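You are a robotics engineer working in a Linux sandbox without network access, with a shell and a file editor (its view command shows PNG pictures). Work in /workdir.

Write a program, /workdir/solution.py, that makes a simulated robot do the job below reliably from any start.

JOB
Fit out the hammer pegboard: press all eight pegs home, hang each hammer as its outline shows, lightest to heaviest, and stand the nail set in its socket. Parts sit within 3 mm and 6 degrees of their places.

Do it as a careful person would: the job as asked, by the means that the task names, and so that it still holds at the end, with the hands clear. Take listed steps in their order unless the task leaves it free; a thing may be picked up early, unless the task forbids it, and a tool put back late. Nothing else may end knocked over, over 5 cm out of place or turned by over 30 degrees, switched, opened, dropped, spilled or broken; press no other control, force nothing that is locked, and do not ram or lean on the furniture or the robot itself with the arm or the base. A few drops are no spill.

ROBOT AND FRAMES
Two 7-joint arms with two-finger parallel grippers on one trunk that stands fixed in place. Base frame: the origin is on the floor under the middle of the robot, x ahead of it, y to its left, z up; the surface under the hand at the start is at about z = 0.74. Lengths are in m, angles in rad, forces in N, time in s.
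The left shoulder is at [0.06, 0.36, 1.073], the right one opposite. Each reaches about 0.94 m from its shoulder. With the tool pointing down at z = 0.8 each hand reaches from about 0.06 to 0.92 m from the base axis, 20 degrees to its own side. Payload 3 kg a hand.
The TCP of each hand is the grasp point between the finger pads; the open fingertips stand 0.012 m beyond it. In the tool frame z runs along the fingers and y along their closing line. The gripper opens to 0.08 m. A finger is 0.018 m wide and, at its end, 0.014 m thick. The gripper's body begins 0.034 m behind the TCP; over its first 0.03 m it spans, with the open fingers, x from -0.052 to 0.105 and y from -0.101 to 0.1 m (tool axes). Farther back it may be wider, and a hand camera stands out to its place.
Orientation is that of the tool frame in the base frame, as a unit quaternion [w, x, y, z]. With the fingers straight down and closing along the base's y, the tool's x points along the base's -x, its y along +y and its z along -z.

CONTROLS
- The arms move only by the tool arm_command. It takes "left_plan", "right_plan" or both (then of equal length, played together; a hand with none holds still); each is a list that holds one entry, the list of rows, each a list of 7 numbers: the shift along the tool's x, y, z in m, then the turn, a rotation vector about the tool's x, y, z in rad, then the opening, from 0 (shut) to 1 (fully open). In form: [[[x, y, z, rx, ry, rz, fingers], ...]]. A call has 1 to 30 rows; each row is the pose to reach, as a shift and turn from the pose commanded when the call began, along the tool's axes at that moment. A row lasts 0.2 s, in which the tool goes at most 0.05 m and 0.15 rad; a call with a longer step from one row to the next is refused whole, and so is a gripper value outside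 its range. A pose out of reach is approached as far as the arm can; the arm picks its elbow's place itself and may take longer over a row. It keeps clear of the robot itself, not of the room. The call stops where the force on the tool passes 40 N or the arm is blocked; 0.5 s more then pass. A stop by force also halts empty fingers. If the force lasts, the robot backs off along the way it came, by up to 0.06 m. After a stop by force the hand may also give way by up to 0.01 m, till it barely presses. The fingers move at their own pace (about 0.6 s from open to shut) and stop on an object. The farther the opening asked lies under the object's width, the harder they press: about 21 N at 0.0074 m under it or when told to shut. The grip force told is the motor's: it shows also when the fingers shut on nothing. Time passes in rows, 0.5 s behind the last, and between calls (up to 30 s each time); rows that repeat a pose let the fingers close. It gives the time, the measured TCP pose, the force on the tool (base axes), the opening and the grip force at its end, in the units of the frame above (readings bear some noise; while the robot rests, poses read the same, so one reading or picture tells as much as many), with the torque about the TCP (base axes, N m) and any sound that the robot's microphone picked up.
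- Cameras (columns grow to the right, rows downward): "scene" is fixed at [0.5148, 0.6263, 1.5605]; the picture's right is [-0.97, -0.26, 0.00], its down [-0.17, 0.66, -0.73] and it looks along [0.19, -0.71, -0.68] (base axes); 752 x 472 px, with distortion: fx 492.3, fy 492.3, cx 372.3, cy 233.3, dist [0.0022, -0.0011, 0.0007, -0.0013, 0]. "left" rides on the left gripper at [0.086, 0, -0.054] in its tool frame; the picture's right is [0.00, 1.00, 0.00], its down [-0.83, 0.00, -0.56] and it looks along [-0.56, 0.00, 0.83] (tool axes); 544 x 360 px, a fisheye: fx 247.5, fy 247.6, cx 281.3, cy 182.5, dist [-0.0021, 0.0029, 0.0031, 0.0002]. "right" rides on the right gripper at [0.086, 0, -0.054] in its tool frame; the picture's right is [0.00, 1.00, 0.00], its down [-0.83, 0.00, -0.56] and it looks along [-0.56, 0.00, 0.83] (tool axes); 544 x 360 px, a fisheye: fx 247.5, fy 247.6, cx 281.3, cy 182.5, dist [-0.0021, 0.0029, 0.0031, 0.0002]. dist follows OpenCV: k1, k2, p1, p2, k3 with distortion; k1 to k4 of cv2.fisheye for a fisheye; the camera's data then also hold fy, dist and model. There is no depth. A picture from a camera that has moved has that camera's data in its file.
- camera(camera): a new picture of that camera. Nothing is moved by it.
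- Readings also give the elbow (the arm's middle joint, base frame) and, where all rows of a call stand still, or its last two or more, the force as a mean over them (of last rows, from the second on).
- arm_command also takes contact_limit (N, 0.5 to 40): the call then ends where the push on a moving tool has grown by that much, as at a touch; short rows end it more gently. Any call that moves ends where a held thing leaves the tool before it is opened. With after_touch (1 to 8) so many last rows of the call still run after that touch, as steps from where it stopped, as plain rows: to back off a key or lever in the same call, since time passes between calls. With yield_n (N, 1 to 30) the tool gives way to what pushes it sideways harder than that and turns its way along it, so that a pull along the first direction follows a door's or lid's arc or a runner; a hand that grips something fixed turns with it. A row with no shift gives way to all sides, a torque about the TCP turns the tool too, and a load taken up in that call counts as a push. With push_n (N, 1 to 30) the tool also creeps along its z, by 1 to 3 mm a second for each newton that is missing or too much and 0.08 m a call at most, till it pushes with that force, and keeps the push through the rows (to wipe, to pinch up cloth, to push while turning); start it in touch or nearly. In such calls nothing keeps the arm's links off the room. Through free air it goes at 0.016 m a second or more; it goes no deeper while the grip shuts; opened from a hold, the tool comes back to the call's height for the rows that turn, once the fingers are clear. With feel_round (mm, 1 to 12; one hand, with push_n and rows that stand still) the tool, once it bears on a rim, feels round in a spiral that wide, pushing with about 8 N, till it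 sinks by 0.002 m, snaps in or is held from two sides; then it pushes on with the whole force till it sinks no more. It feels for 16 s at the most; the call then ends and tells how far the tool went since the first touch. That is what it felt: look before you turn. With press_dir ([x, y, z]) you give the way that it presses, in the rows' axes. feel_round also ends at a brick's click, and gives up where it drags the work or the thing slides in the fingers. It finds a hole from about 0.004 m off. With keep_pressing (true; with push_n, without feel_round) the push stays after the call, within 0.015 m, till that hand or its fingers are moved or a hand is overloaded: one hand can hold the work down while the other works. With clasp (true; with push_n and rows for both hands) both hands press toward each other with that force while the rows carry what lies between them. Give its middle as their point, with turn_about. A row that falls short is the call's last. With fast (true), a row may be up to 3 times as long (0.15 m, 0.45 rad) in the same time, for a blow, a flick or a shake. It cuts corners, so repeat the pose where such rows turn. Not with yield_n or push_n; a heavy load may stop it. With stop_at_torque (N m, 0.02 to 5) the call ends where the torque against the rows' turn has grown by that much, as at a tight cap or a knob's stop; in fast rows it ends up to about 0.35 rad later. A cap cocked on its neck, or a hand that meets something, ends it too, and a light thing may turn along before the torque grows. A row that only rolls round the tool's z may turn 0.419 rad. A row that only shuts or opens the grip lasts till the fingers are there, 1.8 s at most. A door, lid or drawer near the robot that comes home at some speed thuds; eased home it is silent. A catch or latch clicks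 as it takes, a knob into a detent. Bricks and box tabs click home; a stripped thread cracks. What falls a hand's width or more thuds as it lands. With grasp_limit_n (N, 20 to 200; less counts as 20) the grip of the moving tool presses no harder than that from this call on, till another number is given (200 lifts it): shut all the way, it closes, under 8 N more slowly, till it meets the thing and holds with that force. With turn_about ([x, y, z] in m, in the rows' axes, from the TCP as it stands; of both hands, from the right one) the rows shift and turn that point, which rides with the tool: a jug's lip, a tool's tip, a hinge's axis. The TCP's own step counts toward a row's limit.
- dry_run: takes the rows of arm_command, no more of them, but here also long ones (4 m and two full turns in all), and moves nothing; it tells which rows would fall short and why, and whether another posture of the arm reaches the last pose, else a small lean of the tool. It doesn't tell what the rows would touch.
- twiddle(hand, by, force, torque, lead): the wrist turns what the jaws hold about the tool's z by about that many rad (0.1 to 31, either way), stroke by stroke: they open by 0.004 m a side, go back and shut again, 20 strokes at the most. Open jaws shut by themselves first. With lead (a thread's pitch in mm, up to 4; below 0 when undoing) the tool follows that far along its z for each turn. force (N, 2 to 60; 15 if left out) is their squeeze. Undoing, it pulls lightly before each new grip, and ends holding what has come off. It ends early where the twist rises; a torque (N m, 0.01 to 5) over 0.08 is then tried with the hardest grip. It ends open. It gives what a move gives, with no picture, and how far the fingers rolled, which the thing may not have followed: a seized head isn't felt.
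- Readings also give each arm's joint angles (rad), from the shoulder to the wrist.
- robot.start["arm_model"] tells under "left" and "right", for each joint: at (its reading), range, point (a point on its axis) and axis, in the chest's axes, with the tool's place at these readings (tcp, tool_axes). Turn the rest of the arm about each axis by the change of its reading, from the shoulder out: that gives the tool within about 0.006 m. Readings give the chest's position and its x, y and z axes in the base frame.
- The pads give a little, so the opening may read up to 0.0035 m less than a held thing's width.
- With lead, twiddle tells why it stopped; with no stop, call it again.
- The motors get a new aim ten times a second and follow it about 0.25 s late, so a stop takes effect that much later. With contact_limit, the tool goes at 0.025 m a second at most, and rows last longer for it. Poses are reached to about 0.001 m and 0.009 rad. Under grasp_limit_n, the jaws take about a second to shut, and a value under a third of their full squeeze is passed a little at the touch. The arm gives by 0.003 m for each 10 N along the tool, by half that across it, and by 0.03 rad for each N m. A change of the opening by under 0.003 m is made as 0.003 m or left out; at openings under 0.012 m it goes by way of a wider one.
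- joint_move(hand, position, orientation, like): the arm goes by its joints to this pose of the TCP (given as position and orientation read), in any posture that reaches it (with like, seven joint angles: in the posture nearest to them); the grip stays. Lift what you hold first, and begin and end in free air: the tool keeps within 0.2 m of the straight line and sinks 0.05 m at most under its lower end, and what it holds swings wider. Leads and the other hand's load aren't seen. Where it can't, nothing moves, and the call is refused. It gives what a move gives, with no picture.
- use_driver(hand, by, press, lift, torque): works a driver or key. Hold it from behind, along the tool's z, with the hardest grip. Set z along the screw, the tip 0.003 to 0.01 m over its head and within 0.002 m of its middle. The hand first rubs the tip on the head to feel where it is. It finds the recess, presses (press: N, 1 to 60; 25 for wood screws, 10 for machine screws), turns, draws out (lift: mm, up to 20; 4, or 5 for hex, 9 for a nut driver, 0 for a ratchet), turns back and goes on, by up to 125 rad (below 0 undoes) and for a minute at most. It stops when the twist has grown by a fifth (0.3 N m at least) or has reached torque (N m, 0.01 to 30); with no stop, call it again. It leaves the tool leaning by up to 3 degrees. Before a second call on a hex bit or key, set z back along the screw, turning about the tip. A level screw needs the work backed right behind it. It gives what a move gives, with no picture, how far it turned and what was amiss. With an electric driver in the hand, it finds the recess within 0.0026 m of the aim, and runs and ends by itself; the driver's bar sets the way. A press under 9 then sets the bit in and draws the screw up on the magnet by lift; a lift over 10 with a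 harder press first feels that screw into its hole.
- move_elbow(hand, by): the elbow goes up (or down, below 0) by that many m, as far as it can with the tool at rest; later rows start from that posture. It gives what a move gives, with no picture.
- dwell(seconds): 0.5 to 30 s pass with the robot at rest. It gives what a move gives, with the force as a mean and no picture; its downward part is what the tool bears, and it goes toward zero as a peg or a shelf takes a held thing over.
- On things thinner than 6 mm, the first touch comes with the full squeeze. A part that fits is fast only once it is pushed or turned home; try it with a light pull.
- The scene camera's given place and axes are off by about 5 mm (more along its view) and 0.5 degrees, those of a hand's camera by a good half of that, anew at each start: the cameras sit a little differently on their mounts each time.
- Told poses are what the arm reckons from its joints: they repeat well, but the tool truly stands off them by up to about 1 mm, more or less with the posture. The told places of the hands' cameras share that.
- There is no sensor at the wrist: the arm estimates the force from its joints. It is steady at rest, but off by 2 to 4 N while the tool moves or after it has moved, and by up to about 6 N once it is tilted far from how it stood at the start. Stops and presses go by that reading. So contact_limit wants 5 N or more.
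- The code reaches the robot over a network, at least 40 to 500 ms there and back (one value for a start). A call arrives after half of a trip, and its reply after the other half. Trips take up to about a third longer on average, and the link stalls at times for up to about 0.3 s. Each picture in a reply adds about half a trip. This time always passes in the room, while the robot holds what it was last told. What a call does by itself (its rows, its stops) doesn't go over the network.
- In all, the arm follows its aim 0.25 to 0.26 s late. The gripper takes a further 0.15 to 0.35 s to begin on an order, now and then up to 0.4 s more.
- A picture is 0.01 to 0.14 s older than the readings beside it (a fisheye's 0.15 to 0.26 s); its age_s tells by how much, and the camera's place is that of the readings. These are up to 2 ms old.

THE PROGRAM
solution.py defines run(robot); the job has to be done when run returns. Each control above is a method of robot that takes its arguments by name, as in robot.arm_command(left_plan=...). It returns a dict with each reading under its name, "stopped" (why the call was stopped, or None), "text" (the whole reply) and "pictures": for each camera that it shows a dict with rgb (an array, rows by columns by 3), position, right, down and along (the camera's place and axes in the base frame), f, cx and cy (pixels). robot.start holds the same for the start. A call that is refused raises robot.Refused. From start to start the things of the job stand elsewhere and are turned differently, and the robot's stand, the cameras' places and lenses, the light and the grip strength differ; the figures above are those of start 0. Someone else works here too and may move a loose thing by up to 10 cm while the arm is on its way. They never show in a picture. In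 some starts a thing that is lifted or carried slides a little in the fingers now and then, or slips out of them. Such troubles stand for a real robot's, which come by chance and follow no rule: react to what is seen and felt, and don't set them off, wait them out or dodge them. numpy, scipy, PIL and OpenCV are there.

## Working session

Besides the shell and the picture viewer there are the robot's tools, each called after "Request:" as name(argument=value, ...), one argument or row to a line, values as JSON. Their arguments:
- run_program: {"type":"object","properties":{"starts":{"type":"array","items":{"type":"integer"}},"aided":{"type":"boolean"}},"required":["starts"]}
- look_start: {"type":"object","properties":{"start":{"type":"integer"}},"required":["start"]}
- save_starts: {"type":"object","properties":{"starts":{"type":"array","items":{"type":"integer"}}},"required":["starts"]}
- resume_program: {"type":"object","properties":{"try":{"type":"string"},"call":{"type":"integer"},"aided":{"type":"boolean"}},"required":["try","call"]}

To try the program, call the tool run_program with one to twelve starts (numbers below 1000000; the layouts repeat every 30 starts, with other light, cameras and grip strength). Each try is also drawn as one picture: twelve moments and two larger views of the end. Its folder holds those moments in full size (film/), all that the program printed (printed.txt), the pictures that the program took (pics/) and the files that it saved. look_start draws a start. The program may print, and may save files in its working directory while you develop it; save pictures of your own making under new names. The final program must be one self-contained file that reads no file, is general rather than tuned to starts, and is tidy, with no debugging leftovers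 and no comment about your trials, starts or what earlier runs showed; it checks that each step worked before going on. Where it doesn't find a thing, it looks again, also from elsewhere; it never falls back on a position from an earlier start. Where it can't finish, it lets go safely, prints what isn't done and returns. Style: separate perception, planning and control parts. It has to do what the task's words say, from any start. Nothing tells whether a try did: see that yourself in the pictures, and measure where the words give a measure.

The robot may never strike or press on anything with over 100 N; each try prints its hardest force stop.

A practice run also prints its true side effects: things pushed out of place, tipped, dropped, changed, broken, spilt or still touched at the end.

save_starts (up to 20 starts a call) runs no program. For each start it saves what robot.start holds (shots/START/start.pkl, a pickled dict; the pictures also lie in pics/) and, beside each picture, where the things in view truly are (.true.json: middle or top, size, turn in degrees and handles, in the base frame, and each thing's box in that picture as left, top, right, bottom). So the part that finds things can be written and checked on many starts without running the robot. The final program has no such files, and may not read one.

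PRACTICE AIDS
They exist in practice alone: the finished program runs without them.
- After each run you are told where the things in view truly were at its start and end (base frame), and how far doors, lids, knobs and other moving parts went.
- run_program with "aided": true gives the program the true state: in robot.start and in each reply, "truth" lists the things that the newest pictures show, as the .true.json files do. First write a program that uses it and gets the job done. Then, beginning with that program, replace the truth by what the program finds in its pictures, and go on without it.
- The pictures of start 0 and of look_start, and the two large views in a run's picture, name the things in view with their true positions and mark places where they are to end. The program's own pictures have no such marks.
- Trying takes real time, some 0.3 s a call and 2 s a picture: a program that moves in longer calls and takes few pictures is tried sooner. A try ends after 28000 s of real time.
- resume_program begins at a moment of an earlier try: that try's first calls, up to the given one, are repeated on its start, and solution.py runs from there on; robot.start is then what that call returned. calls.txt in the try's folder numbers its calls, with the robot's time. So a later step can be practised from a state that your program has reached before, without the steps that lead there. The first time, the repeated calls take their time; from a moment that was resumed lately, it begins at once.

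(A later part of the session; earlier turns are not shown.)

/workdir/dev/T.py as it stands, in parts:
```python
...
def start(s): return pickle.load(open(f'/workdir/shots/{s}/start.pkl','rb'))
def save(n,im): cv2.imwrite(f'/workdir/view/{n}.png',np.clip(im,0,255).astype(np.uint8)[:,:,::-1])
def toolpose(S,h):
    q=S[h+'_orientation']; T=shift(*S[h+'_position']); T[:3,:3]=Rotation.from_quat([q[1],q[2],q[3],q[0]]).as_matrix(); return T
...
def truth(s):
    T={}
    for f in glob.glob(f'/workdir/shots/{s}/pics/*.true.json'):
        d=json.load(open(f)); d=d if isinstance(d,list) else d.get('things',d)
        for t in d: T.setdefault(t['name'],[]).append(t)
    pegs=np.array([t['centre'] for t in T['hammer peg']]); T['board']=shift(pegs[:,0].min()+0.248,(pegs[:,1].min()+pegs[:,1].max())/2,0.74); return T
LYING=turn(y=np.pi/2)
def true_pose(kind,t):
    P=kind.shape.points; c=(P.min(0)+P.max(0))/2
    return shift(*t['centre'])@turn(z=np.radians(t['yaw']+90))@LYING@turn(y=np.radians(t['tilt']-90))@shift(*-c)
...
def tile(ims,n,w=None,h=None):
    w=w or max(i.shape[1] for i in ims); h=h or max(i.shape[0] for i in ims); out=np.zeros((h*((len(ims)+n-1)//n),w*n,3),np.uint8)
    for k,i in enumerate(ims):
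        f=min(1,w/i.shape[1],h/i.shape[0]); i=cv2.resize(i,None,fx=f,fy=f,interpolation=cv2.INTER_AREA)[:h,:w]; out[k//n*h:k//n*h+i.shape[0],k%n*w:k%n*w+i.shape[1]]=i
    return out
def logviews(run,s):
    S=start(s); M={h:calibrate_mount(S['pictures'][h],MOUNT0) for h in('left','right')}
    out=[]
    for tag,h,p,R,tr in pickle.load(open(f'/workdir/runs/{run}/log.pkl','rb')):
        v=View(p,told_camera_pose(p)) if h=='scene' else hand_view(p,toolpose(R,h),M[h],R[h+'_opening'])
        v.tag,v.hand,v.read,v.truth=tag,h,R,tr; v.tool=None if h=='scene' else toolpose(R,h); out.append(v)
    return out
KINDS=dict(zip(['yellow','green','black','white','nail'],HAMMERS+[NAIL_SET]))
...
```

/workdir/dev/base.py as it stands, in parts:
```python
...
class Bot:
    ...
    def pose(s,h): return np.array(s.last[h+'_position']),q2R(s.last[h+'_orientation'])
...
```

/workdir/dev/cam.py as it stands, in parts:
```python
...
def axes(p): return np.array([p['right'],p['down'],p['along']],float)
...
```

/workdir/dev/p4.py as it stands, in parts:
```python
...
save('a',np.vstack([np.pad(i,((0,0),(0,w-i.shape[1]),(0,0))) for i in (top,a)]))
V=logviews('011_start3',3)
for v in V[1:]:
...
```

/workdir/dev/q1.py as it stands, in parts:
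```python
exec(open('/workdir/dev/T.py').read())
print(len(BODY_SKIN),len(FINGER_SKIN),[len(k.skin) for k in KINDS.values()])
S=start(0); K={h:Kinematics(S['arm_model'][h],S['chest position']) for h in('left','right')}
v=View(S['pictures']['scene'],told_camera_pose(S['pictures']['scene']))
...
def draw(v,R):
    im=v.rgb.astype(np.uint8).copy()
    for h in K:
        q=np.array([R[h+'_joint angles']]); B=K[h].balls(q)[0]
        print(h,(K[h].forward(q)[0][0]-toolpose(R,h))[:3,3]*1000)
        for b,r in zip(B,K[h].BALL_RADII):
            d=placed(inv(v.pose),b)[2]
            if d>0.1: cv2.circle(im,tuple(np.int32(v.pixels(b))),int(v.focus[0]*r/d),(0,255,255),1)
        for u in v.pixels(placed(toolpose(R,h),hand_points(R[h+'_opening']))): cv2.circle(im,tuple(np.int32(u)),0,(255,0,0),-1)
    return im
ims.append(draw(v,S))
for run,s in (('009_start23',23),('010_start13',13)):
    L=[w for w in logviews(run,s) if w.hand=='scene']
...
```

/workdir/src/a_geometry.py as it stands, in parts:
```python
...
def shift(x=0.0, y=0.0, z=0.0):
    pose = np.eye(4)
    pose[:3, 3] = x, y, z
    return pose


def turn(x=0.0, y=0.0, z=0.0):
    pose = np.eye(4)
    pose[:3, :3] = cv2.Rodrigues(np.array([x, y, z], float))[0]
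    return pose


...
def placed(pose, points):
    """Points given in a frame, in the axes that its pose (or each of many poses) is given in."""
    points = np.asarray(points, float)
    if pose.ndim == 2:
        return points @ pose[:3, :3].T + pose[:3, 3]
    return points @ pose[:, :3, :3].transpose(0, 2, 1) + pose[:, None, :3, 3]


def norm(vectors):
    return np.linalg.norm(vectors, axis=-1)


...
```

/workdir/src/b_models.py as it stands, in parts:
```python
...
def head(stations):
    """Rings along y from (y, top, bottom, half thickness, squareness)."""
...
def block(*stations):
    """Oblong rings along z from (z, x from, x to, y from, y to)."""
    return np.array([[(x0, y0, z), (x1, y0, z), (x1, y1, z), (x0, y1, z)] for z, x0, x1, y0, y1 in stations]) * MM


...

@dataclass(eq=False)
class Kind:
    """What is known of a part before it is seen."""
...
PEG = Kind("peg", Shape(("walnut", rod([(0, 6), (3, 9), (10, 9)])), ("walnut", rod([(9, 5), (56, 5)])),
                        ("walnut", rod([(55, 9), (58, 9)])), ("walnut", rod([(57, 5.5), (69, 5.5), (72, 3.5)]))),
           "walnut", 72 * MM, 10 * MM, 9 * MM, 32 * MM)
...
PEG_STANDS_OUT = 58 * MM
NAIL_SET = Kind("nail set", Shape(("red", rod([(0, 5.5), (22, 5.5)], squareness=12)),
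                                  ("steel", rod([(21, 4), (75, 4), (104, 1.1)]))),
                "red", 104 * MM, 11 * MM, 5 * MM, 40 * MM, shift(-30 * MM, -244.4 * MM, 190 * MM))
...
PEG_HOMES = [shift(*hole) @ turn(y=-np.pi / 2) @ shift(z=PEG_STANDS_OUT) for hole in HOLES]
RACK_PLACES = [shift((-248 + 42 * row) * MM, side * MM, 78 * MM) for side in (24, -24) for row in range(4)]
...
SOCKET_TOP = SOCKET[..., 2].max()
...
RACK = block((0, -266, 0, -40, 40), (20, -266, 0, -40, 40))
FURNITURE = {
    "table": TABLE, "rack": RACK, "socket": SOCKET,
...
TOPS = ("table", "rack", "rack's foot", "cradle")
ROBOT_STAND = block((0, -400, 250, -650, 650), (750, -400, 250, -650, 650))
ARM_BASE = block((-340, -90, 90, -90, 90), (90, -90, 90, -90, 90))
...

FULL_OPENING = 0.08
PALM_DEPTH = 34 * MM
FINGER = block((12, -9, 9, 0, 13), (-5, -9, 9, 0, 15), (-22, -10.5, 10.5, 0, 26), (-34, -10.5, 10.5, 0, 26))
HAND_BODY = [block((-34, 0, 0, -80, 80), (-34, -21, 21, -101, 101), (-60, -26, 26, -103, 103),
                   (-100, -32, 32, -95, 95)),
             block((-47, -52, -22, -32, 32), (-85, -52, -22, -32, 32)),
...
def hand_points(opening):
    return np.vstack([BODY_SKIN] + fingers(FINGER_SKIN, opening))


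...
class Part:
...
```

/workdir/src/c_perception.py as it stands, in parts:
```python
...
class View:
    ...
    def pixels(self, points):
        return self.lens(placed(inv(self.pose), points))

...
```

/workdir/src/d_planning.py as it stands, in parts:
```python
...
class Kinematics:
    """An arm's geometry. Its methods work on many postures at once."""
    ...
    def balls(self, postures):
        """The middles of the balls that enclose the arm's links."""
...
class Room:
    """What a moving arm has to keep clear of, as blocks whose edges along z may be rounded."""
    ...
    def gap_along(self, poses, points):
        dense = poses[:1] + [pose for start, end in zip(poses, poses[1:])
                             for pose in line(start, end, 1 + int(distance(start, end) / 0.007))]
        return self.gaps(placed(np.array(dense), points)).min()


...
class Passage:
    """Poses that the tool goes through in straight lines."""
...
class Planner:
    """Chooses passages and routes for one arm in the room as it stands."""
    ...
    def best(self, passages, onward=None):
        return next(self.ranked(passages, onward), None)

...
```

View /workdir/view/a.png

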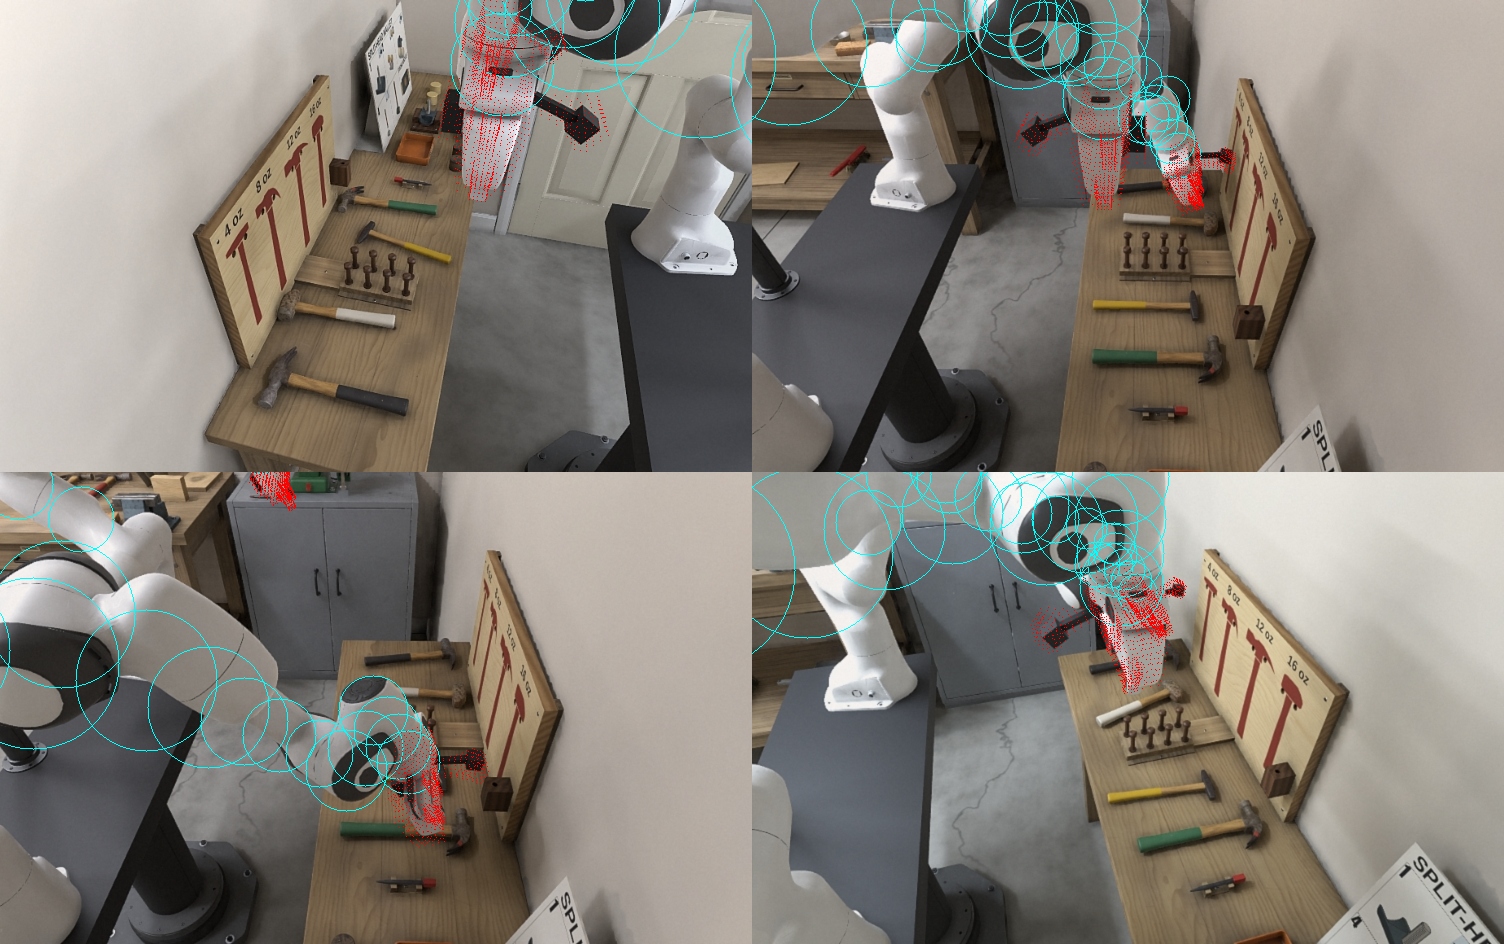

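```bash
cd /workdir; cat > dev/q2.py <<'EOF'
exec(open('/workdir/dev/T.py').read())
ims=[]
for run,s in (('009_start23',23),('010_start13',13),('011_start3',3)):
    S=start(s); K={h:Kinematics(S['arm_model'][h],S['chest position']) for h in('left','right')}
    L=[w for w in logviews(run,s) if w.hand=='scene']
    for v in (L[-1],L[-2]) if len(L)>1 else L:
        R=v.read; k=3; c=v.pixels(toolpose(R,'right')[:3,3]); x0,y0=int(max(0,c[0]-170)),int(max(0,c[1]-200))
        im=cv2.resize(v.rgb[y0:y0+220,x0:x0+240],None,fx=k,fy=k).astype(np.uint8).copy()
        h='right'; q=np.array([R[h+'_joint angles']]); B=K[h].balls(q)[0]; print(q)
        for i,(b,r) in enumerate(zip(B,K[h].BALL_RADII)):
            d=placed(inv(v.pose),b)[2]; u=tuple(np.int32((v.pixels(b)-[x0,y0])*k))
            if d>0.1: cv2.circle(im,u,int(k*v.focus[0]*r/d),(0,255,255),1); cv2.putText(im,str(i),u,0,0.6,(255,0,0),2)
        ims.append(im)
save('a',tile(ims[:4],2))
EOF
python3 dev/q2.py
```

```text
[[ 0.236  0.634 -0.007  1.894 -0.583  0.185 -2.354]]
[[ 0.298  0.052  0.077  1.77  -0.003  1.321  0.375]]
[[ 0.192  0.625 -0.093  1.948 -0.194  0.112 -2.786]]
[[ 0.168 -0.164  0.094  2.032  0.016  1.274  0.255]]
[[ 0.136 -0.382  0.093  2.236  0.037  1.286  0.211]]
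```

View /workdir/view/a.png

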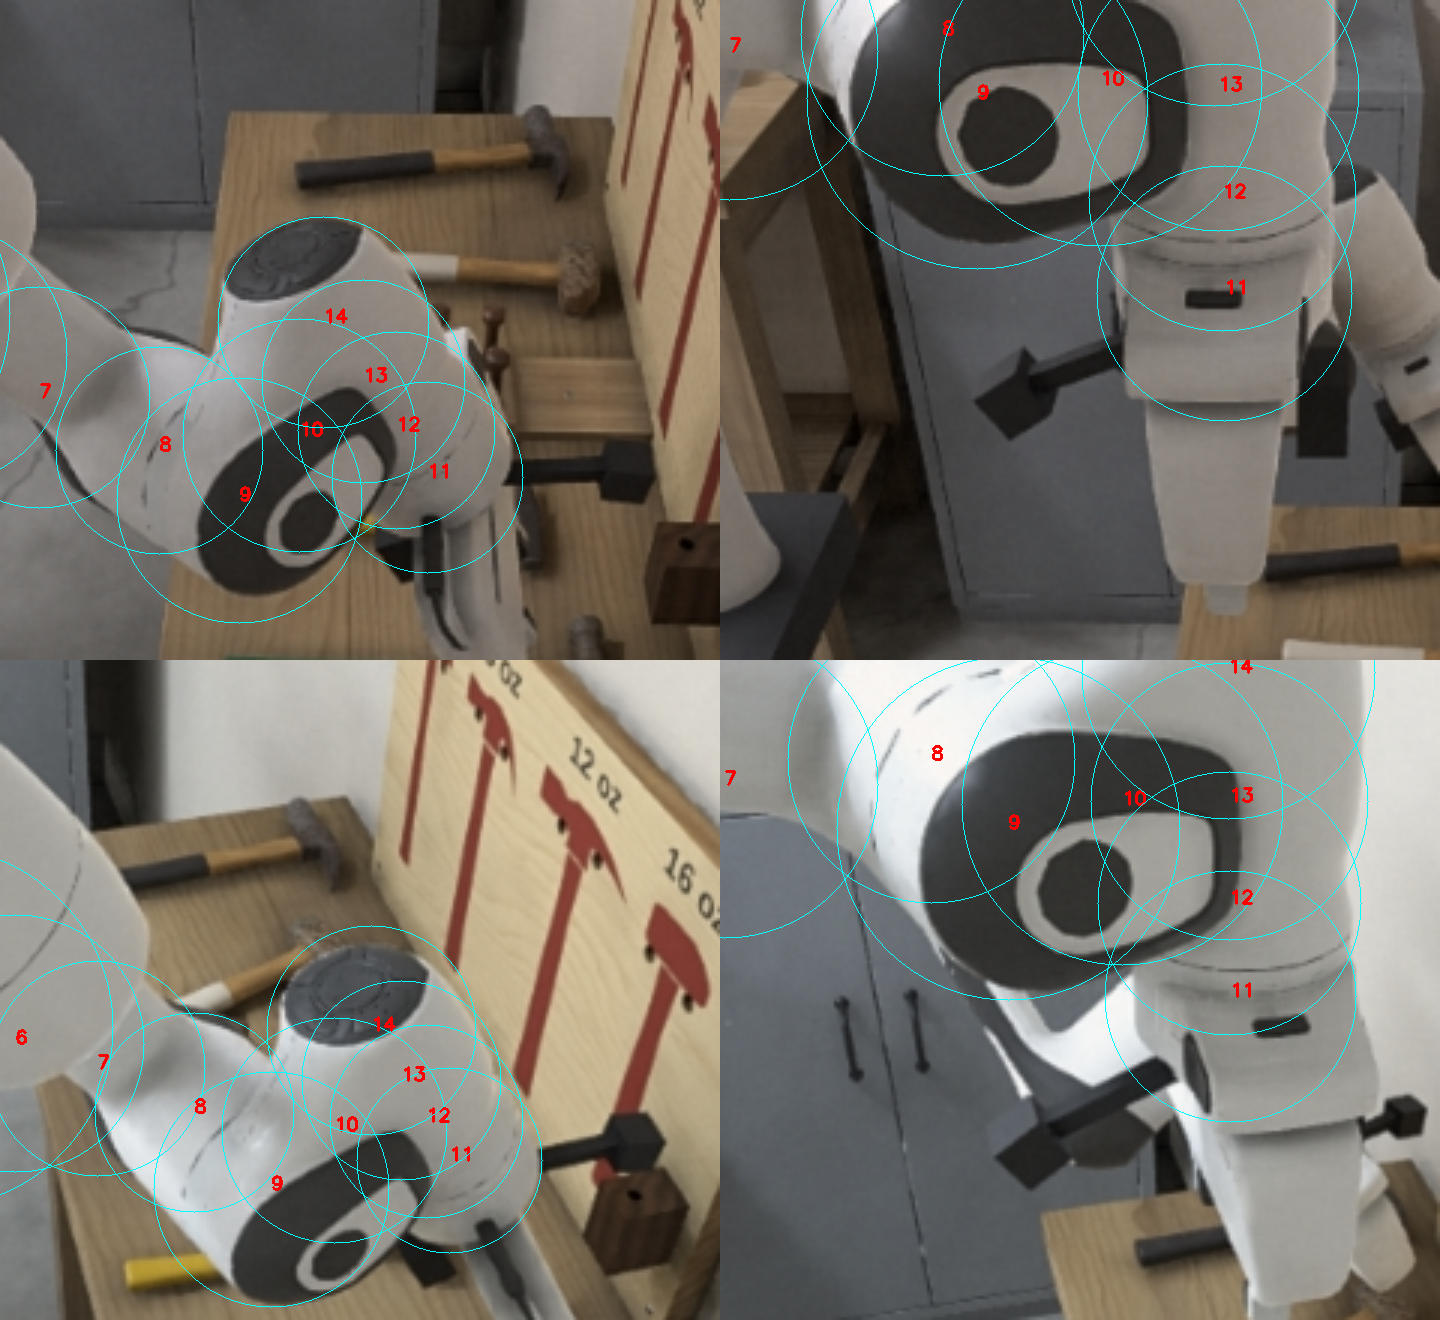

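```bash
cd /workdir; python3 - <<'EOF'
p='/workdir/src/b_models.py'; s=open(p).read()
s=s.replace("(-100, -32, 32, -95, 95)),","(-100, -32, 32, -95, 95), (-135, -42, 42, -90, 90)),")
s=s.replace("ROBOT_STAND = block((0, -400, 250, -650, 650), (750, -400, 250, -650, 650))","ROBOT_STAND = block((0, -400, 200, -550, 550), (750, -400, 200, -550, 550))")
s=s.replace('''@dataclass
class Scene:''','''@dataclass
class Scene:''')
open(p,'w').write(s)
EOF
cat > src/e_passages.py <<'EOF'


END_ON = -np.pi / 2
HOVER = 0.07
FINGER_PLAY = 16 * MM
PEG_GRIP_DEPTH = 28 * MM
LOOK_GAP = 0.012    # between a peg's tip and the board for the last look
HANGING_DEPTHS = {"yellow": 60 * MM, "green": 72 * MM, "black": 74 * MM, "white": 72 * MM}


def grasp_at(depth, lean, offset=0.0, camera_over_top=False):
    """The tool in a part's frame: so far from the top, its fingers leaning from square-on toward the top."""
    return shift(-offset, 0, -depth) @ turn(y=np.pi / 2 - lean) @ turn(z=np.pi * camera_over_top)


def low_grasp(kind, depth, lean, camera_over_top=False):
    """A grasp of a lying part with the fingertips just over the top that it lies on."""
    height = (12 * np.cos(lean) + 9 * abs(np.sin(lean)) + 1.7) * MM
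    return grasp_at(depth, lean, max(height - kind.rest_height, 0), camera_over_top)


def hanging_grasps(kind):
    """Grasps under the pegs, with the palm tipped away from them and the camera over the head."""
    return [(low_grasp(kind, HANGING_DEPTHS[kind.badge], lean, True), cost) for lean, cost in ((0.47, 0), (0.6, 0.5))]


def carrying_grasps(kind):
    return [(low_grasp(kind, kind.balance, lean, over), 0)
            for lean, over in ((0, False), (0.27, False), (0, True), (0.3, True), (0.55, True))]


def peg_grasps():
    return [(grasp_at(PEG_GRIP_DEPTH, END_ON + tilt), 2 * abs(tilt)) for tilt in (0, 0.12, -0.12, 0.24, -0.24)]


def nail_set_grasps():
    return [(grasp_at(11 * MM, lean), 0.5 * abs(lean)) for lean in (0.2, 0, -0.2, -0.4, -0.6)]


def opening_for(kind):
    return kind.width + FINGER_PLAY * (1 if kind is PEG else 1.5)


def moved(pose, board, x=0.0, y=0.0, z=0.0):
    """A pose shifted along the board's axes."""
    return shift(*board[:3, :3] @ [x, y, z]) @ pose


def backed(tool, by=HOVER):
    return tool @ shift(z=-by)


def picking_passages(part, pose, grasp, board, cost=0.0):
    """Down on a part that has this pose, and away with it."""
    tool, opening = pose @ grasp, opening_for(part.kind)
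    if pose[2, 2] > 0.9:
        return [Passage([backed(tool @ shift(z=-0.01)), tool, moved(tool, board, z=0.085)], opening, part, grasp, None, cost)]
    return [Passage([backed(tool), tool, moved(tool, board, x=-0.008, z=0.006), moved(tool, board, x=-back, z=0.012),
                     moved(tool, board, x=-back, z=0.08)], opening, part, grasp, slice(2, None), cost + 5 * back)
            for back in (0.009, 0.05)]


def laying_passage(part, pose, grasp, board, cost=0.0):
    """Down with a part to this pose, and away without it."""
    tool = pose @ grasp
    return Passage([moved(tool, board, z=0.06), moved(tool, board, z=0.005), tool, backed(tool)],
                   opening_for(part.kind), part, grasp, slice(2), cost)


def pressing_passage(part, home, grasp, board, cost=0.0):
    """Straight into a hole, on till the palm bears on the knob, and straight back."""
    tenon, palm_gap = PEG.length - PEG_STANDS_OUT, PALM_DEPTH + grasp[2, 3]
    outs = (tenon + 0.07, tenon + LOOK_GAP, -max(palm_gap, 0), 0.07)
    return Passage([board @ home @ shift(z=out) @ grasp for out in outs], opening_for(PEG), part, grasp, slice(2), cost)


def hanging_passage(part, grasp, board, rise, aside, cost=0.0):
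    """In over the knobs of the pegs, down onto their shanks, and away."""
    offsets = ((-0.13, aside, rise), (-0.085, aside, rise), (0, aside, rise), (0, 0, 3 * MM), (0, 0, 0))
    poses = [board @ shift(*offset) @ part.kind.home @ grasp for offset in offsets]
    return Passage(poses + [backed(poses[-1])], opening_for(part.kind), part, grasp, slice(3), cost)


def standing_passage(part, grasp, board, spin, cost=0.0):
    """Over the socket, down into it, and away."""
    home = board @ NAIL_SET.home @ turn(z=spin) @ grasp
    over = moved(home, board, z=SOCKET_TOP + 6 * MM + NAIL_SET.length - NAIL_SET.home[2, 3])
    return Passage([moved(over, board, x=-0.07, z=0.005), over, home, backed(home)],
                   opening_for(NAIL_SET), part, grasp, slice(2), cost)


def way_over_knobs(part, grasp, scene, board):
    """The rise and sideways shift with which a held hammer and its hand pass the pegs with the widest gap."""
    room = Room(Scene(board, [Part(PEG, board @ home, seated=True) for home in PEG_HOMES]))
    points = np.vstack([part.kind.skin, placed(grasp, hand_points(part.kind.width))])
    points = points[norm(points[:, 1:] - [0, -0.03]) < 0.075]
    ways = [(rise * MM, aside * MM) for rise in range(5, 25) for aside in np.arange(-3, 3.1, 0.5)]
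    gaps = np.min([room.gaps(placed(np.array([board @ shift(out, aside, rise) @ part.kind.home for rise, aside in ways]),
                                    points)) for out in (-0.048, -0.042, -0.036, -0.02)], axis=0)
    return ways[np.argmax(gaps - 0.03 * np.abs(ways).sum(1))]


def homing_passages(part, home, grasp, scene, cost=0.0):
    """The passages that take a part, held in this grasp, to its home."""
    if part.kind is PEG:
        return [pressing_passage(part, home @ turn(z=roll), grasp, scene.board, cost)
                for roll in np.radians([90, -90, 60, -60, 120, -120, 0])]
    if part.kind is NAIL_SET:
        return [standing_passage(part, grasp, scene.board, spin, cost + abs(spin)) for spin in (0, 0.4, 0.8, -0.4)]
    return [hanging_passage(part, grasp, scene.board, *way_over_knobs(part, grasp, scene, scene.board), cost)]


def resting_poses(kind, board):
    """Places where a part can be laid down, head toward the board, each with a cost: the rack first."""
    on_rack = [(shift(x, 0, RACK_TOP + kind.rest_height), 0) for x in (-0.11, -0.08, -0.14)]
    on_table = [(shift(x, y, kind.rest_height), 0.3 + abs(y))
                for x in (-0.08, -0.11) for y in (-0.115, 0.115, -0.15, 0.15, -0.2, 0.2, -0.26, 0.26)]
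    return [(board @ place @ LYING, cost) for place, cost in on_rack + on_table]


def looking_passages(target, board, span):
    """Single poses from which a hand's camera looks at a point from so far."""
    passages = []
    for pitch in (-0.3, 0, 0.3):
        for yaw in (0, 0.5, -0.5):
            tool = moved(shift(*target), board) @ turn(z=yaw) @ turn(y=np.pi - pitch)
            along = tool[:3, :3] @ CAMERA_ALONG
            tool[:3, 3] -= span * along + tool[:3, :3] @ CAMERA_PLACE
            passages.append(Passage([tool], FULL_OPENING, cost=0.5 * (abs(pitch) + abs(yaw))))
    return passages
EOF
python3 - <<'EOF'
p='/workdir/src/b_models.py'; s=open(p).read()
s=s.replace("FURNITURE = {","RACK_TOP = RACK[..., 2].max()\nFURNITURE = {")
s=s.replace("FULL_OPENING = 0.08\n","CAMERA_PLACE, CAMERA_ALONG = np.array([(0.086, 0, -0.054), (-0.56, 0, 0.83)])\nFULL_OPENING = 0.08\n")
open(p,'w').write(s)
EOF
cat > dev/q3.py <<'EOF'
exec(open('/workdir/dev/T.py').read())
def true_scene(s):
    T=truth(s); b=T['board']; parts=[Part(PEG,b@p) for p in RACK_PLACES]
    for key,k in KINDS.items():
        t=[T[n][0] for n in T if key in n][0]; parts.append(Part(k,true_pose(k,t)))
    return Scene(b,parts)
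if __name__=='__main__':
  for s in (0,16,15):
    S=start(s); K={h:Kinematics(S['arm_model'][h],S['chest position']) for h in('left','right')}
    sc=true_scene(s); print('start',s)
    for i,home in enumerate(PEG_HOMES):
        part=sc.parts[i]
        for h in K:
            t=time.time(); P=Planner(K[h],np.array(S[h+'_joint angles']),Room(sc,[part]))
            opts=[p for g,c in peg_grasps() for p in homing_passages(part,home,g,sc,c)]
            b=P.best(opts)
            print(i,h,b and (round(b.cost,2),b.posture.round(2),(b.poses[0][:3,:3].T[[0,2]]).round(2).tolist()),round(time.time()-t,2))
        part.pose=sc.board@home; part.seated=True
    for part in sc.parts[8:]:
        k=part.kind
        for h in K:
            t=time.time(); P=Planner(K[h],np.array(S[h+'_joint angles']),Room(sc,[part]))
            gs=nail_set_grasps() if k is NAIL_SET else hanging_grasps(k)
            b=P.best([p for g,c in gs for p in homing_passages(part,k.home,g,sc,c)])
            pk=P.best([p for g,c in gs for p in picking_passages(part,part.pose,g,sc.board,c)])
            print(k.badge,h,b and (round(b.cost,2),b.posture.round(2),b.poses[0][:3,2].round(2)),'pick',pk and (round(pk.cost,2),pk.posture.round(2)),round(time.time()-t,2), k is not NAIL_SET and np.array(way_over_knobs(part,gs[0][0],sc,sc.board))*1000)
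        part.pose=sc.board@k.home
EOF
python3 dev/q3.py
```

```text
start 0
0 left (np.float64(0.65), array([ 1.34,  0.87, -1.1 ,  1.91, -2.36,  0.64,  1.19]), [[-0.12, 0.86, 0.5], [0.99, 0.1, 0.06]]) 0.53
0 right None 0.44
1 left (np.float64(0.52), array([ 1.13,  0.64, -0.8 ,  1.89, -2.5 ,  0.71,  1.54]), [[0.0, 1.0, -0.0], [1.0, -0.0, -0.0]]) 0.52
1 right (np.float64(0.52), array([ 0.53,  0.81,  0.24,  1.42, -2.29,  1.  ,  0.79]), [[0.0, -1.0, -0.0], [1.0, 0.0, -0.0]]) 0.63
2 left (np.float64(0.37), array([ 1.32,  0.86, -0.99,  1.74, -2.27,  0.54,  1.02]), [[0.0, 0.87, 0.5], [1.0, -0.0, -0.0]]) 0.6
2 right (np.float64(0.33), array([ 0.77,  0.68, -0.17,  1.61, -2.25,  0.86,  0.5 ]), [[0.0, -0.87, 0.5], [1.0, 0.0, -0.0]]) 0.53
3 left (np.float64(0.33), array([ 1.14,  0.76, -0.7 ,  1.67, -2.2 ,  0.67,  0.76]), [[0.0, 0.87, 0.5], [1.0, -0.0, -0.0]]) 0.59
3 right (np.float64(0.35), array([ 1.16,  0.76, -0.72,  1.68, -2.21,  0.66,  1.3 ]), [[0.0, -1.0, -0.0], [1.0, 0.0, -0.0]]) 0.54
4 left (np.float64(0.4), array([ 0.55,  0.77,  0.19,  1.49, -2.3 ,  0.98,  0.32]), [[0.0, 0.87, 0.5], [1.0, -0.0, -0.0]]) 0.52
4 right (np.float64(0.45), array([ 1.31,  0.82, -1.  ,  1.83, -2.41,  0.59,  1.14]), [[0.0, -0.87, 0.5], [1.0, 0.0, -0.0]]) 0.48
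5 left (np.float64(1.28), array([ 0.47,  0.88,  0.35,  1.37, -2.47,  1.  ,  1.33]), [[0.12, 0.86, -0.5], [0.99, -0.1, 0.06]]) 0.51
5 right (np.float64(0.61), array([ 1.27,  0.75, -1.  ,  1.91, -2.56,  0.64,  1.21]), [[0.0, -0.87, 0.5], [1.0, 0.0, -0.0]]) 0.49
6 left None 0.27
6 right (np.float64(0.8), array([ 1.26,  0.83, -1.07,  1.99, -2.52,  0.73,  1.31]), [[-0.12, -0.86, 0.5], [0.99, -0.1, 0.06]]) 0.28
7 left None 0.23
7 right (np.float64(1.12), array([ 1.04,  0.62, -0.86,  2.02, -2.45,  0.77,  1.55]), [[-0.24, -0.97, -0.0], [0.97, -0.24, -0.0]]) 0.5
yellow left (np.float64(0.75), array([ 1.29,  0.93, -0.86,  2.04, -2.3 ,  1.33,  0.21]), array([0.89, 0.  , 0.45])) pick (np.float64(1.71), array([ 0.94,  1.08, -0.26,  1.26, -0.36,  0.35, -2.17])) 2.91 [9.  0.5]
yellow right None pick (np.float64(0.81), array([-0.03,  0.61,  0.23,  2.01, -1.29,  0.3 , -1.58])) 3.56 [9.  0.5]
green left (np.float64(1.22), array([ 1.17,  0.89, -0.61,  1.83, -2.27,  1.36, -0.06]), array([0.89, 0.  , 0.45])) pick None 3.28 [17.  0.]
green right (np.float64(1.23), array([ 1.07,  0.88, -0.45,  1.74, -2.3 ,  1.4 , -0.18]), array([0.89, 0.  , 0.45])) pick None 2.71 [17.  0.]
black left None pick (np.float64(0.85), array([-0.24,  0.74,  0.43,  1.88, -1.3 ,  0.3 , -1.91])) 2.26 [19.  2.]
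black right (np.float64(1.58), array([ 1.28,  0.93, -0.83,  2.01, -2.28,  1.32,  0.17]), array([0.89, 0.  , 0.45])) pick None 2.88 [19.  2.]
white left None pick None 2.5 [8.  0.5]
white right (np.float64(1.12), array([ 1.25,  1.02, -0.95,  2.15, -2.37,  1.37,  0.44]), array([0.89, 0.  , 0.45])) pick None 2.93 [8.  0.5]
red left None pick None 0.22 False
red right (np.float64(1.41), array([-0.28,  0.45,  0.32,  1.96,  2.53,  0.64, -2.86]), array([ 0.9 ,  0.38, -0.2 ])) pick None 0.6 False
start 16
0 left (np.float64(1.04), array([ 1.06,  0.91, -1.06,  1.86, -2.51,  0.73,  1.34]), [[-0.24, 0.84, 0.49], [0.97, 0.21, 0.12]]) 0.39
0 right None 0.33
1 left (np.float64(0.94), array([ 1.12,  0.94, -1.07,  1.82, -2.41,  0.68,  1.27]), [[-0.24, 0.84, 0.49], [0.97, 0.21, 0.12]]) 0.41
1 right None 0.29
2 left (np.float64(0.74), array([ 1.14,  0.9 , -1.02,  1.77, -2.46,  0.62,  1.23]), [[-0.12, 0.86, 0.5], [0.99, 0.1, 0.06]]) 0.43
2 right None 0.37
3 left (np.float64(0.64), array([ 1.1 ,  0.85, -0.93,  1.71, -2.57,  0.58,  1.23]), [[0.0, 0.87, 0.5], [1.0, -0.0, -0.0]]) 0.48
3 right None 0.36
4 left (np.float64(0.4), array([ 1.03,  0.83, -0.74,  1.58, -2.33,  0.59,  0.9 ]), [[0.0, 0.87, 0.5], [1.0, -0.0, -0.0]]) 0.48
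4 right (np.float64(1.22), array([ 0.31,  0.87,  0.39,  1.39, -2.45,  0.96,  1.3 ]), [[0.0, -0.87, -0.5], [1.0, 0.0, 0.0]]) 0.43
5 left (np.float64(0.42), array([ 0.49,  0.71,  0.03,  1.54, -2.41,  0.84,  1.01]), [[0.0, 1.0, -0.0], [1.0, -0.0, -0.0]]) 0.33
5 right (np.float64(0.44), array([ 0.43,  0.74,  0.14,  1.51, -2.42,  0.87,  0.42]), [[0.0, -0.87, 0.5], [1.0, 0.0, -0.0]]) 0.46
6 left None 0.44
6 right (np.float64(0.4), array([ 1.03,  0.84, -0.75,  1.6 , -2.36,  0.6 ,  0.95]), [[0.0, -0.87, 0.5], [1.0, 0.0, -0.0]]) 0.5
7 left None 0.43
7 right (np.float64(0.5), array([ 1.14,  0.91, -0.94,  1.66, -2.46,  0.55,  1.18]), [[0.0, -0.87, 0.5], [1.0, 0.0, -0.0]]) 0.4
yellow left (np.float64(0.89), array([ 1.14,  1.12, -1.01,  2.01, -2.42,  1.29,  0.52]), array([0.89, 0.  , 0.45])) pick (np.float64(1.21), array([ 0.67,  1.07, -0.21,  1.21, -0.21,  0.5 , -2.32])) 2.46 [9.  0.5]
yellow right None pick (np.float64(0.89), array([ 0.3 ,  0.94,  0.14,  1.44, -0.69,  0.4 , -2.24])) 2.39 [9.  0.5]
green left None pick None 2.87 [17.  0.]
green right None pick (np.float64(1.21), array([ 0.01,  0.83,  0.16,  1.69, -1.27,  0.09, -1.96])) 2.84 [17.  0.]
black left (np.float64(1.6), array([ 1.02,  0.93, -0.54,  1.68, -2.34,  1.32, -0.09]), array([0.89, 0.  , 0.45])) pick (np.float64(0.87), array([-0.34,  0.78,  0.31,  1.81, -0.92,  0.17, -2.43])) 2.91 [19.  2.]
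black right None pick None 2.65 [19.  2.]
white left None pick (np.float64(1.23), array([ 0.01,  0.74,  0.17,  1.8 , -1.05,  0.24, -1.96])) 2.0 [8.  0.5]
white right (np.float64(1.1), array([ 1.1 ,  0.98, -0.71,  1.78, -2.32,  1.3 ,  0.08]), array([0.89, 0.  , 0.45])) pick None 1.97 [8.  0.5]
red left None pick None 0.2 False
red right (np.float64(1.71), array([ 1.18,  1.11, -1.05,  1.69, -2.41,  0.76, -2.81]), array([0.98, 0.  , 0.2 ])) pick None 0.45 False
start 15
0 left (np.float64(0.45), array([ 1.14,  0.89, -0.94,  1.64, -2.45,  0.52,  1.14]), [[0.0, 0.87, 0.5], [1.0, -0.0, -0.0]]) 0.28
0 right None 0.26
1 left (np.float64(0.38), array([ 1.08,  0.84, -0.81,  1.58, -2.34,  0.55,  1.47]), [[0.0, 1.0, -0.0], [1.0, -0.0, -0.0]]) 0.29
1 right (np.float64(1.96), array([ 1.34,  1.62, -1.61,  1.37, -0.67, -0.04,  1.26]), [[0.0, -0.87, -0.5], [1.0, 0.0, 0.0]]) 0.29
2 left (np.float64(0.41), array([ 0.43,  0.74,  0.13,  1.52, -2.43,  0.87,  0.43]), [[0.0, 0.87, 0.5], [1.0, -0.0, -0.0]]) 0.3
2 right (np.float64(0.41), array([ 0.46,  0.72,  0.07,  1.53, -2.42,  0.85,  0.47]), [[0.0, -0.87, 0.5], [1.0, 0.0, -0.0]]) 0.29
3 left (np.float64(0.97), array([ 0.3 ,  0.86,  0.4 ,  1.41, -2.46,  0.96,  1.31]), [[0.0, 0.87, -0.5], [1.0, -0.0, 0.0]]) 0.29
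3 right (np.float64(0.4), array([ 0.98,  0.8 , -0.66,  1.58, -2.34,  0.62, -1.25]), [[0.0, 0.87, 0.5], [1.0, -0.0, -0.0]]) 0.32
4 left None 0.28
4 right (np.float64(0.61), array([ 1.11,  0.85, -0.93,  1.71, -2.55,  0.58,  1.22]), [[0.0, -0.87, 0.5], [1.0, 0.0, -0.0]]) 0.28
5 left None 0.26
5 right (np.float64(0.76), array([ 0.9 ,  0.67, -0.7 ,  1.78, -2.49,  0.68, -1.66]), [[0.12, 0.99, -0.0], [0.99, -0.12, -0.0]]) 0.29
6 left None 0.19
6 right (np.float64(0.94), array([ 1.11,  0.97, -1.06,  1.82, -2.4 ,  0.7 ,  1.29]), [[-0.24, -0.84, 0.49], [0.97, -0.21, 0.12]]) 0.28
7 left None 0.19
7 right (np.float64(1.24), array([ 0.78,  0.66, -0.73,  1.86, -2.57,  0.73,  1.58]), [[-0.24, -0.97, -0.0], [0.97, -0.24, -0.0]]) 0.41
yellow left (np.float64(0.76), array([ 1.06,  0.92, -0.65,  1.79, -2.37,  1.32,  0.03]), array([0.89, 0.  , 0.45])) pick None 2.05 [9.  0.5]
yellow right None pick (np.float64(0.82), array([-0.08,  0.73,  0.22,  1.84, -1.06,  0.24, -2.01])) 2.54 [9.  0.5]
green left None pick None 2.97 [17.  0.]
green right None pick (np.float64(0.72), array([-0.49,  0.78,  0.4 ,  1.86, -0.88,  0.14, -2.67])) 2.83 [17.  0.]
black left None pick (np.float64(0.84), array([ 0.01,  0.78,  0.22,  1.74, -0.95,  0.26, -2.14])) 2.78 [19.  2.]
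black right (np.float64(1.62), array([ 1.18,  1.04, -0.89,  1.9 , -2.33,  1.25,  0.27]), array([0.89, 0.  , 0.45])) pick None 2.55 [19.  2.]
white left None pick (np.float64(1.21), array([ 0.42,  0.89,  0.1 ,  1.47, -0.83,  0.58, -1.7 ])) 2.39 [8.  0.5]
white right (np.float64(1.17), array([ 1.08,  1.09, -0.95,  2.01, -2.45,  1.34,  0.5 ]), array([0.89, 0.  , 0.45])) pick (np.float64(1.27), array([ 0.4 ,  0.91,  0.1 ,  1.53, -0.55,  0.26, -2.52])) 2.5 [8.  0.5]
red left None pick None 0.17 False
red right (np.float64(1.23), array([-0.39,  0.59,  0.39,  1.75,  2.35,  0.57, -2.76]), array([ 0.9 ,  0.38, -0.2 ])) pick None 0.47 False
```

```bash
cd /workdir; for f in p3 p5 p6 p7; do echo "== $f"; cat dev/$f.py; done; cat > dev/q4.py <<'EOF'
import sys; sys.argv=['x']
__name__='x'
exec(open('/workdir/dev/q3.py').read())
s=0; S=start(s); sc=true_scene(s); part=sc.parts[-1]; print(inv(sc.board)@part.pose, truth(s)['nail set'])
R=Room(sc,[part])
for g,c in nail_set_grasps():
    for p in picking_passages(part,part.pose,g,sc.board): print(R.gap_along(p.poses,hand_points(p.opening)),R.gap_along(p.poses[2:],placed(inv(g),part.kind.skin)))
EOF
python3 dev/q4.py
```

```text
== p3
exec(open('T.py').read())
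V=logviews('011_start3',3); ims=[]
for v in V[1:]:
    n=v.tag.split()[0]; k=KINDS[n]; t=[t for t in V[0].truth if n in t['name']][0]; g=true_pose(k,t)
    f=fit_shape([v],k.shape,g,[.001,.005,.005,.03,0.005,0],8); print(v.tag,(step_between(g,f.pose)*1000).round(1),round(f.support,2),round(f.visible,2))
    if v.tag.split()[1:] in(['0','0.35'],['-1.0','0.1']): ims.append(overlay(v,[(k.shape,f.pose)],k=2.6))
save('a',tile(ims,4,480,460))
== p5
exec(open('T.py').read())
import cam
from scipy.optimize import least_squares
C,H=pickle.load(open('boardcams.pkl','rb')); B=shift(0.87,-0.065,0.74)
V=logviews('004_start0',0)
# socket: fit the block's sides in views placed by the board model
W=[]
for i in (0,1,2,3,5,6):
    v=V[i]; f=fit_shape([v],BOARD,B,[.003]*3+[.006]*3,6,pivot=inv(B)@v.pose); v.pose=B@inv(f.pose)@v.pose; W.append(v); print(i,f.support,f.visible)
x=np.array([-45,-260.5,-228.5,81,136.])
sh=lambda x:Shape(('w',block((x[3],x[0],0,x[1],x[2]),(x[4],x[0],0,x[1],x[2]))))
for reach in (4,3,2.5,2.5):
    tr=[Trace(v,sh(x),B,reach) for v in W]; lo=np.array([x[0],x[1],x[3]])*MM; hi=np.array([0,x[2],x[4]])*MM
    def res(y):
        l=np.array([y[0],y[1],y[3]])*MM; h=np.array([0,y[2],y[4]])*MM
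        return np.concatenate([((t.view.pixels(placed(B,l+(t.points-lo)/(hi-lo)*(h-l)))-t.found)*t.normals).sum(1)*t.strength for t in tr])
    x=least_squares(res,x,loss='cauchy',f_scale=0.4).x; print(x)
ims=[overlay(v,[(sh(x),B)],k=5) for v in (W[1],W[5])]+[ortho(v,B@shift(z=x[4]*MM),(-0.06,0.01),(-0.28,-0.21),0.0002) for v in (W[1],W[4],W[5])]
for i in (9,11):
    v=V[i]; P=[fit_shape([v],PEG.shape,B@p,[.002]*3+[0.01,0.01,0],4) for p in RACK_PLACES]; print([round(f.support,2) for f in P],np.mean([step_between(B@p,f.pose) for f,p in zip(P,RACK_PLACES)],0)); ims.append(overlay(v,[(PEG.shape,f.pose) for f in P],k=3))
fs=sorted(glob.glob('../runs/006_start0/pics/*right.png'))
ims+=[cv2.resize(cam.load(f)['rgb'][140:360,190:370],None,fx=2.6,fy=2.6,interpolation=cv2.INTER_CUBIC) for f in fs[1:4]]
save('a',tile(ims,5,400,580))
== p6
exec(open('T.py').read())
import cam
from scipy.optimize import minimize
B=shift(0.87,-0.065,0.74); V=logviews('004_start0',0); M=calibrate_mount(start(0)['pictures']['right'],MOUNT0)
fs=sorted(glob.glob('../runs/006_start0/pics/*right.png'))
def mk(x,ten):
    r0,c,k,rs,z1,rc,rt,zt,re=x
    p=[("w", rod([(0, r0), (c, 9), (k, 9)])), ("w", rod([(k-1, rs), (z1+1, rs)])),("w", rod([(z1, rc), (58, rc)]))]
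    return Shape(*p,*[("w", rod([(57, rt), (zt, rt), (72, re)]))]*ten)
x=np.array([6,3,10,5,55,8,5,68,3.5])
items=[]
for i in (9,10,11):
    for j,p in enumerate(RACK_PLACES):
        if (i,j) in((11,4),(11,0),(11,5),(11,1),(9,5),(9,6),(10,0),(10,4)): items.append([V[i],0,B@p,[.002]*3+[0.01,0.01,0]])
for f in fs[3:5]:
    v=hand_view(cam.load(f),np.eye(4),M,0.017); items.append([v,1,shift(z=-0.029)@turn(x=np.pi),[.002,.001,.003,0.01,0.02,0]])
for it in range(3):
    for t in items:
        f=fit_shape([t[0]],mk(x,t[1]),t[2],t[3],4); t[2]=f.pose
    edges=[Trace(t[0],mk(x,t[1]),t[2],2.5) for t in items]
    def cost(y):
        c=0
        for t,e in zip(items,edges):
            _,uv,n,_=silhouette(t[0],mk(y,t[1]),t[2]); d=e.found[:,None]-uv; k=norm(d).argmin(1); d=d[np.arange(len(k)),k]; r=(d*n[k]).sum(1)
            c+=(1+2*t[1])*(e.strength*np.log1p((r/0.5)**2)).sum()
        return c
    r=minimize(cost,x,method='Nelder-Mead',options=dict(maxfev=250,initial_simplex=np.vstack([x,x+np.eye(9)*0.6]))); x=r.x; print(x.round(1),r.fun)
print(items[-1][2][:3,3],items[-2][2][:3,3])
save('a',tile([overlay(t[0],[(mk(x,t[1]),t[2])],k=4) for t in items[:2]+items[-3:]],5))
cams=pickle.load(open('startcams.pkl','rb')); D={}
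LOG=np.array([[1/3,1/3,1/3],[1,-1,0],[0.5,0.5,-1]])
for s in range(30):
    T=truth(s)
    for k,h in enumerate(('left','right')):
        v=View(start(s)['pictures'][h],cams[s][k]); g=lambda P:np.log(sample(v.rgb,v.pixels(P)[None])[0]+5)@LOG.T
        X,Y=np.meshgrid(np.arange(-0.34,-0.01,0.01),np.arange(-0.45,0.39,0.01)); P=placed(T['board'],np.c_[X.ravel(),Y.ravel(),0*X.ravel()]); c=g(P); ok=sample(v.free,v.pixels(P)[None])[0]>0; tab=np.median(c[ok],0); D.setdefault('table abs',[]).append(tab); D.setdefault('table',[]).extend(c[ok][::37]-tab)
        for n,K in KINDS.items():
            t=[T[m][0] for m in T if n in m][0]; p=true_pose(K,t)
            if n=='nail': parts={'red':[(-4,0,-d) for d in (8,12)],'nsteel':[(-3,0,-d) for d in (35,50)]}
            else: L=K.length*1000; parts={n:[(-5,0,-d) for d in np.linspace(L/2+10,L-10,6)],'ash':[(-5,0,-d) for d in (55,70,85,100)],n+' head':[(-5,y,-11) for y in(-20,-10,0,10,20)]}
            for m,q in parts.items(): D.setdefault(m,[]).extend(g(placed(p,np.array(q)*MM))-tab)
        D.setdefault('walnut',[]).extend(g(np.array([placed(T['board']@p,(0,0,-d)) for p in RACK_PLACES for d in (0.005,0.03)]))-tab)
for m,c in D.items(): c=np.array(c); print(m,np.median(c,0).round(2),(1.48*np.median(np.abs(c-np.median(c,0)),0)).round(3),np.percentile(c,[3,97],axis=0).T.round(2).tolist())
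== p7
exec(open('T.py').read())
cams=pickle.load(open('startcams.pkl','rb')); E={}
for s in range(0,30):
    S=start(s); T=truth(s); V=[]; t0=time.time()
    for h in('left','right'):
        p=S['pictures'][h]; tool=toolpose(S,h); m=calibrate_mount(p,inv(tool)@told_camera_pose(p)); V.append(hand_view(p,tool,m,0.08))
    B=fit_board(V,T['board'],0.01,6).pose; o=''
    for n,K in KINDS.items():
        t=[T[m][0] for m in T if n in m][0]; p=true_pose(K,t)
        G=[g for v in V for g in search_lying(v,B,K,0.011*(n=='nail'),v.fingers)]
        F=[fit_shape(V,K.shape,g,[.002,.01,.01,.06,.01,0],6,pivot=shift(z=-K.length/2)) for g in G]
        if not F: o+=f' {n} NONE'; continue
        F.sort(key=lambda f:-f.support); e=step_between(p@shift(z=-K.balance),F[0].pose@shift(z=-K.balance)); E.setdefault(n,[]).append(e)
        o+=f' | {n} {len(F)} {norm(e[:3])*1000:.1f}mm {np.degrees(norm(e[3:])):.1f} s={F[0].support:.2f} x={max([f.support for f in F if norm(step_between(F[0].pose,f.pose)[:3])>0.01],default=0):.2f}'
    print(s,o,round(time.time()-t0,1))
for n in E: print(n,np.median(E[n],0)*1000,np.std(E[n],0)*1000)
[[ 0.     0.     1.    -0.134]
 [ 0.     1.     0.    -0.369]
 [-1.     0.     0.     0.016]
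 [ 0.     0.     0.     1.   ]] [{'name': 'nail set', 'centre': [0.684, -0.434, 0.756], 'size': [0.011, 0.011, 0.104], 'yaw': -90.0, 'tilt': 90, 'foot_top_z': [0.75, 0.762], 'box': [394, 176, 432, 185]}, {'name': 'nail set', 'centre': [0.684, -0.434, 0.756], 'size': [0.011, 0.011, 0.104], 'yaw': -90.0, 'tilt': 90, 'foot_top_z': [0.75, 0.762], 'box': [181, 136, 196, 179]}, {'name': 'nail set', 'centre': [0.684, -0.434, 0.756], 'size': [0.011, 0.011, 0.104], 'yaw': -90.0, 'tilt': 90, 'foot_top_z': [0.75, 0.762], 'box': [83, 138, 99, 172]}]
-0.00484979230009417 0.0015000000000000638
-0.00484979230009417 0.0015000000000000638
2.0816681711721685e-17 0.0015000000000000638
2.0816681711721685e-17 0.0015000000000000638
-0.004849792300093948 0.0015000000000000638
-0.004849792300093948 0.0015000000000000638
-0.004999999999999893 0.0015000000000000638
-0.004999999999999893 0.0015000000000000638
-0.005666666666666487 0.0015000000000000638
-0.005666666666666487 0.0015000000000000638
```

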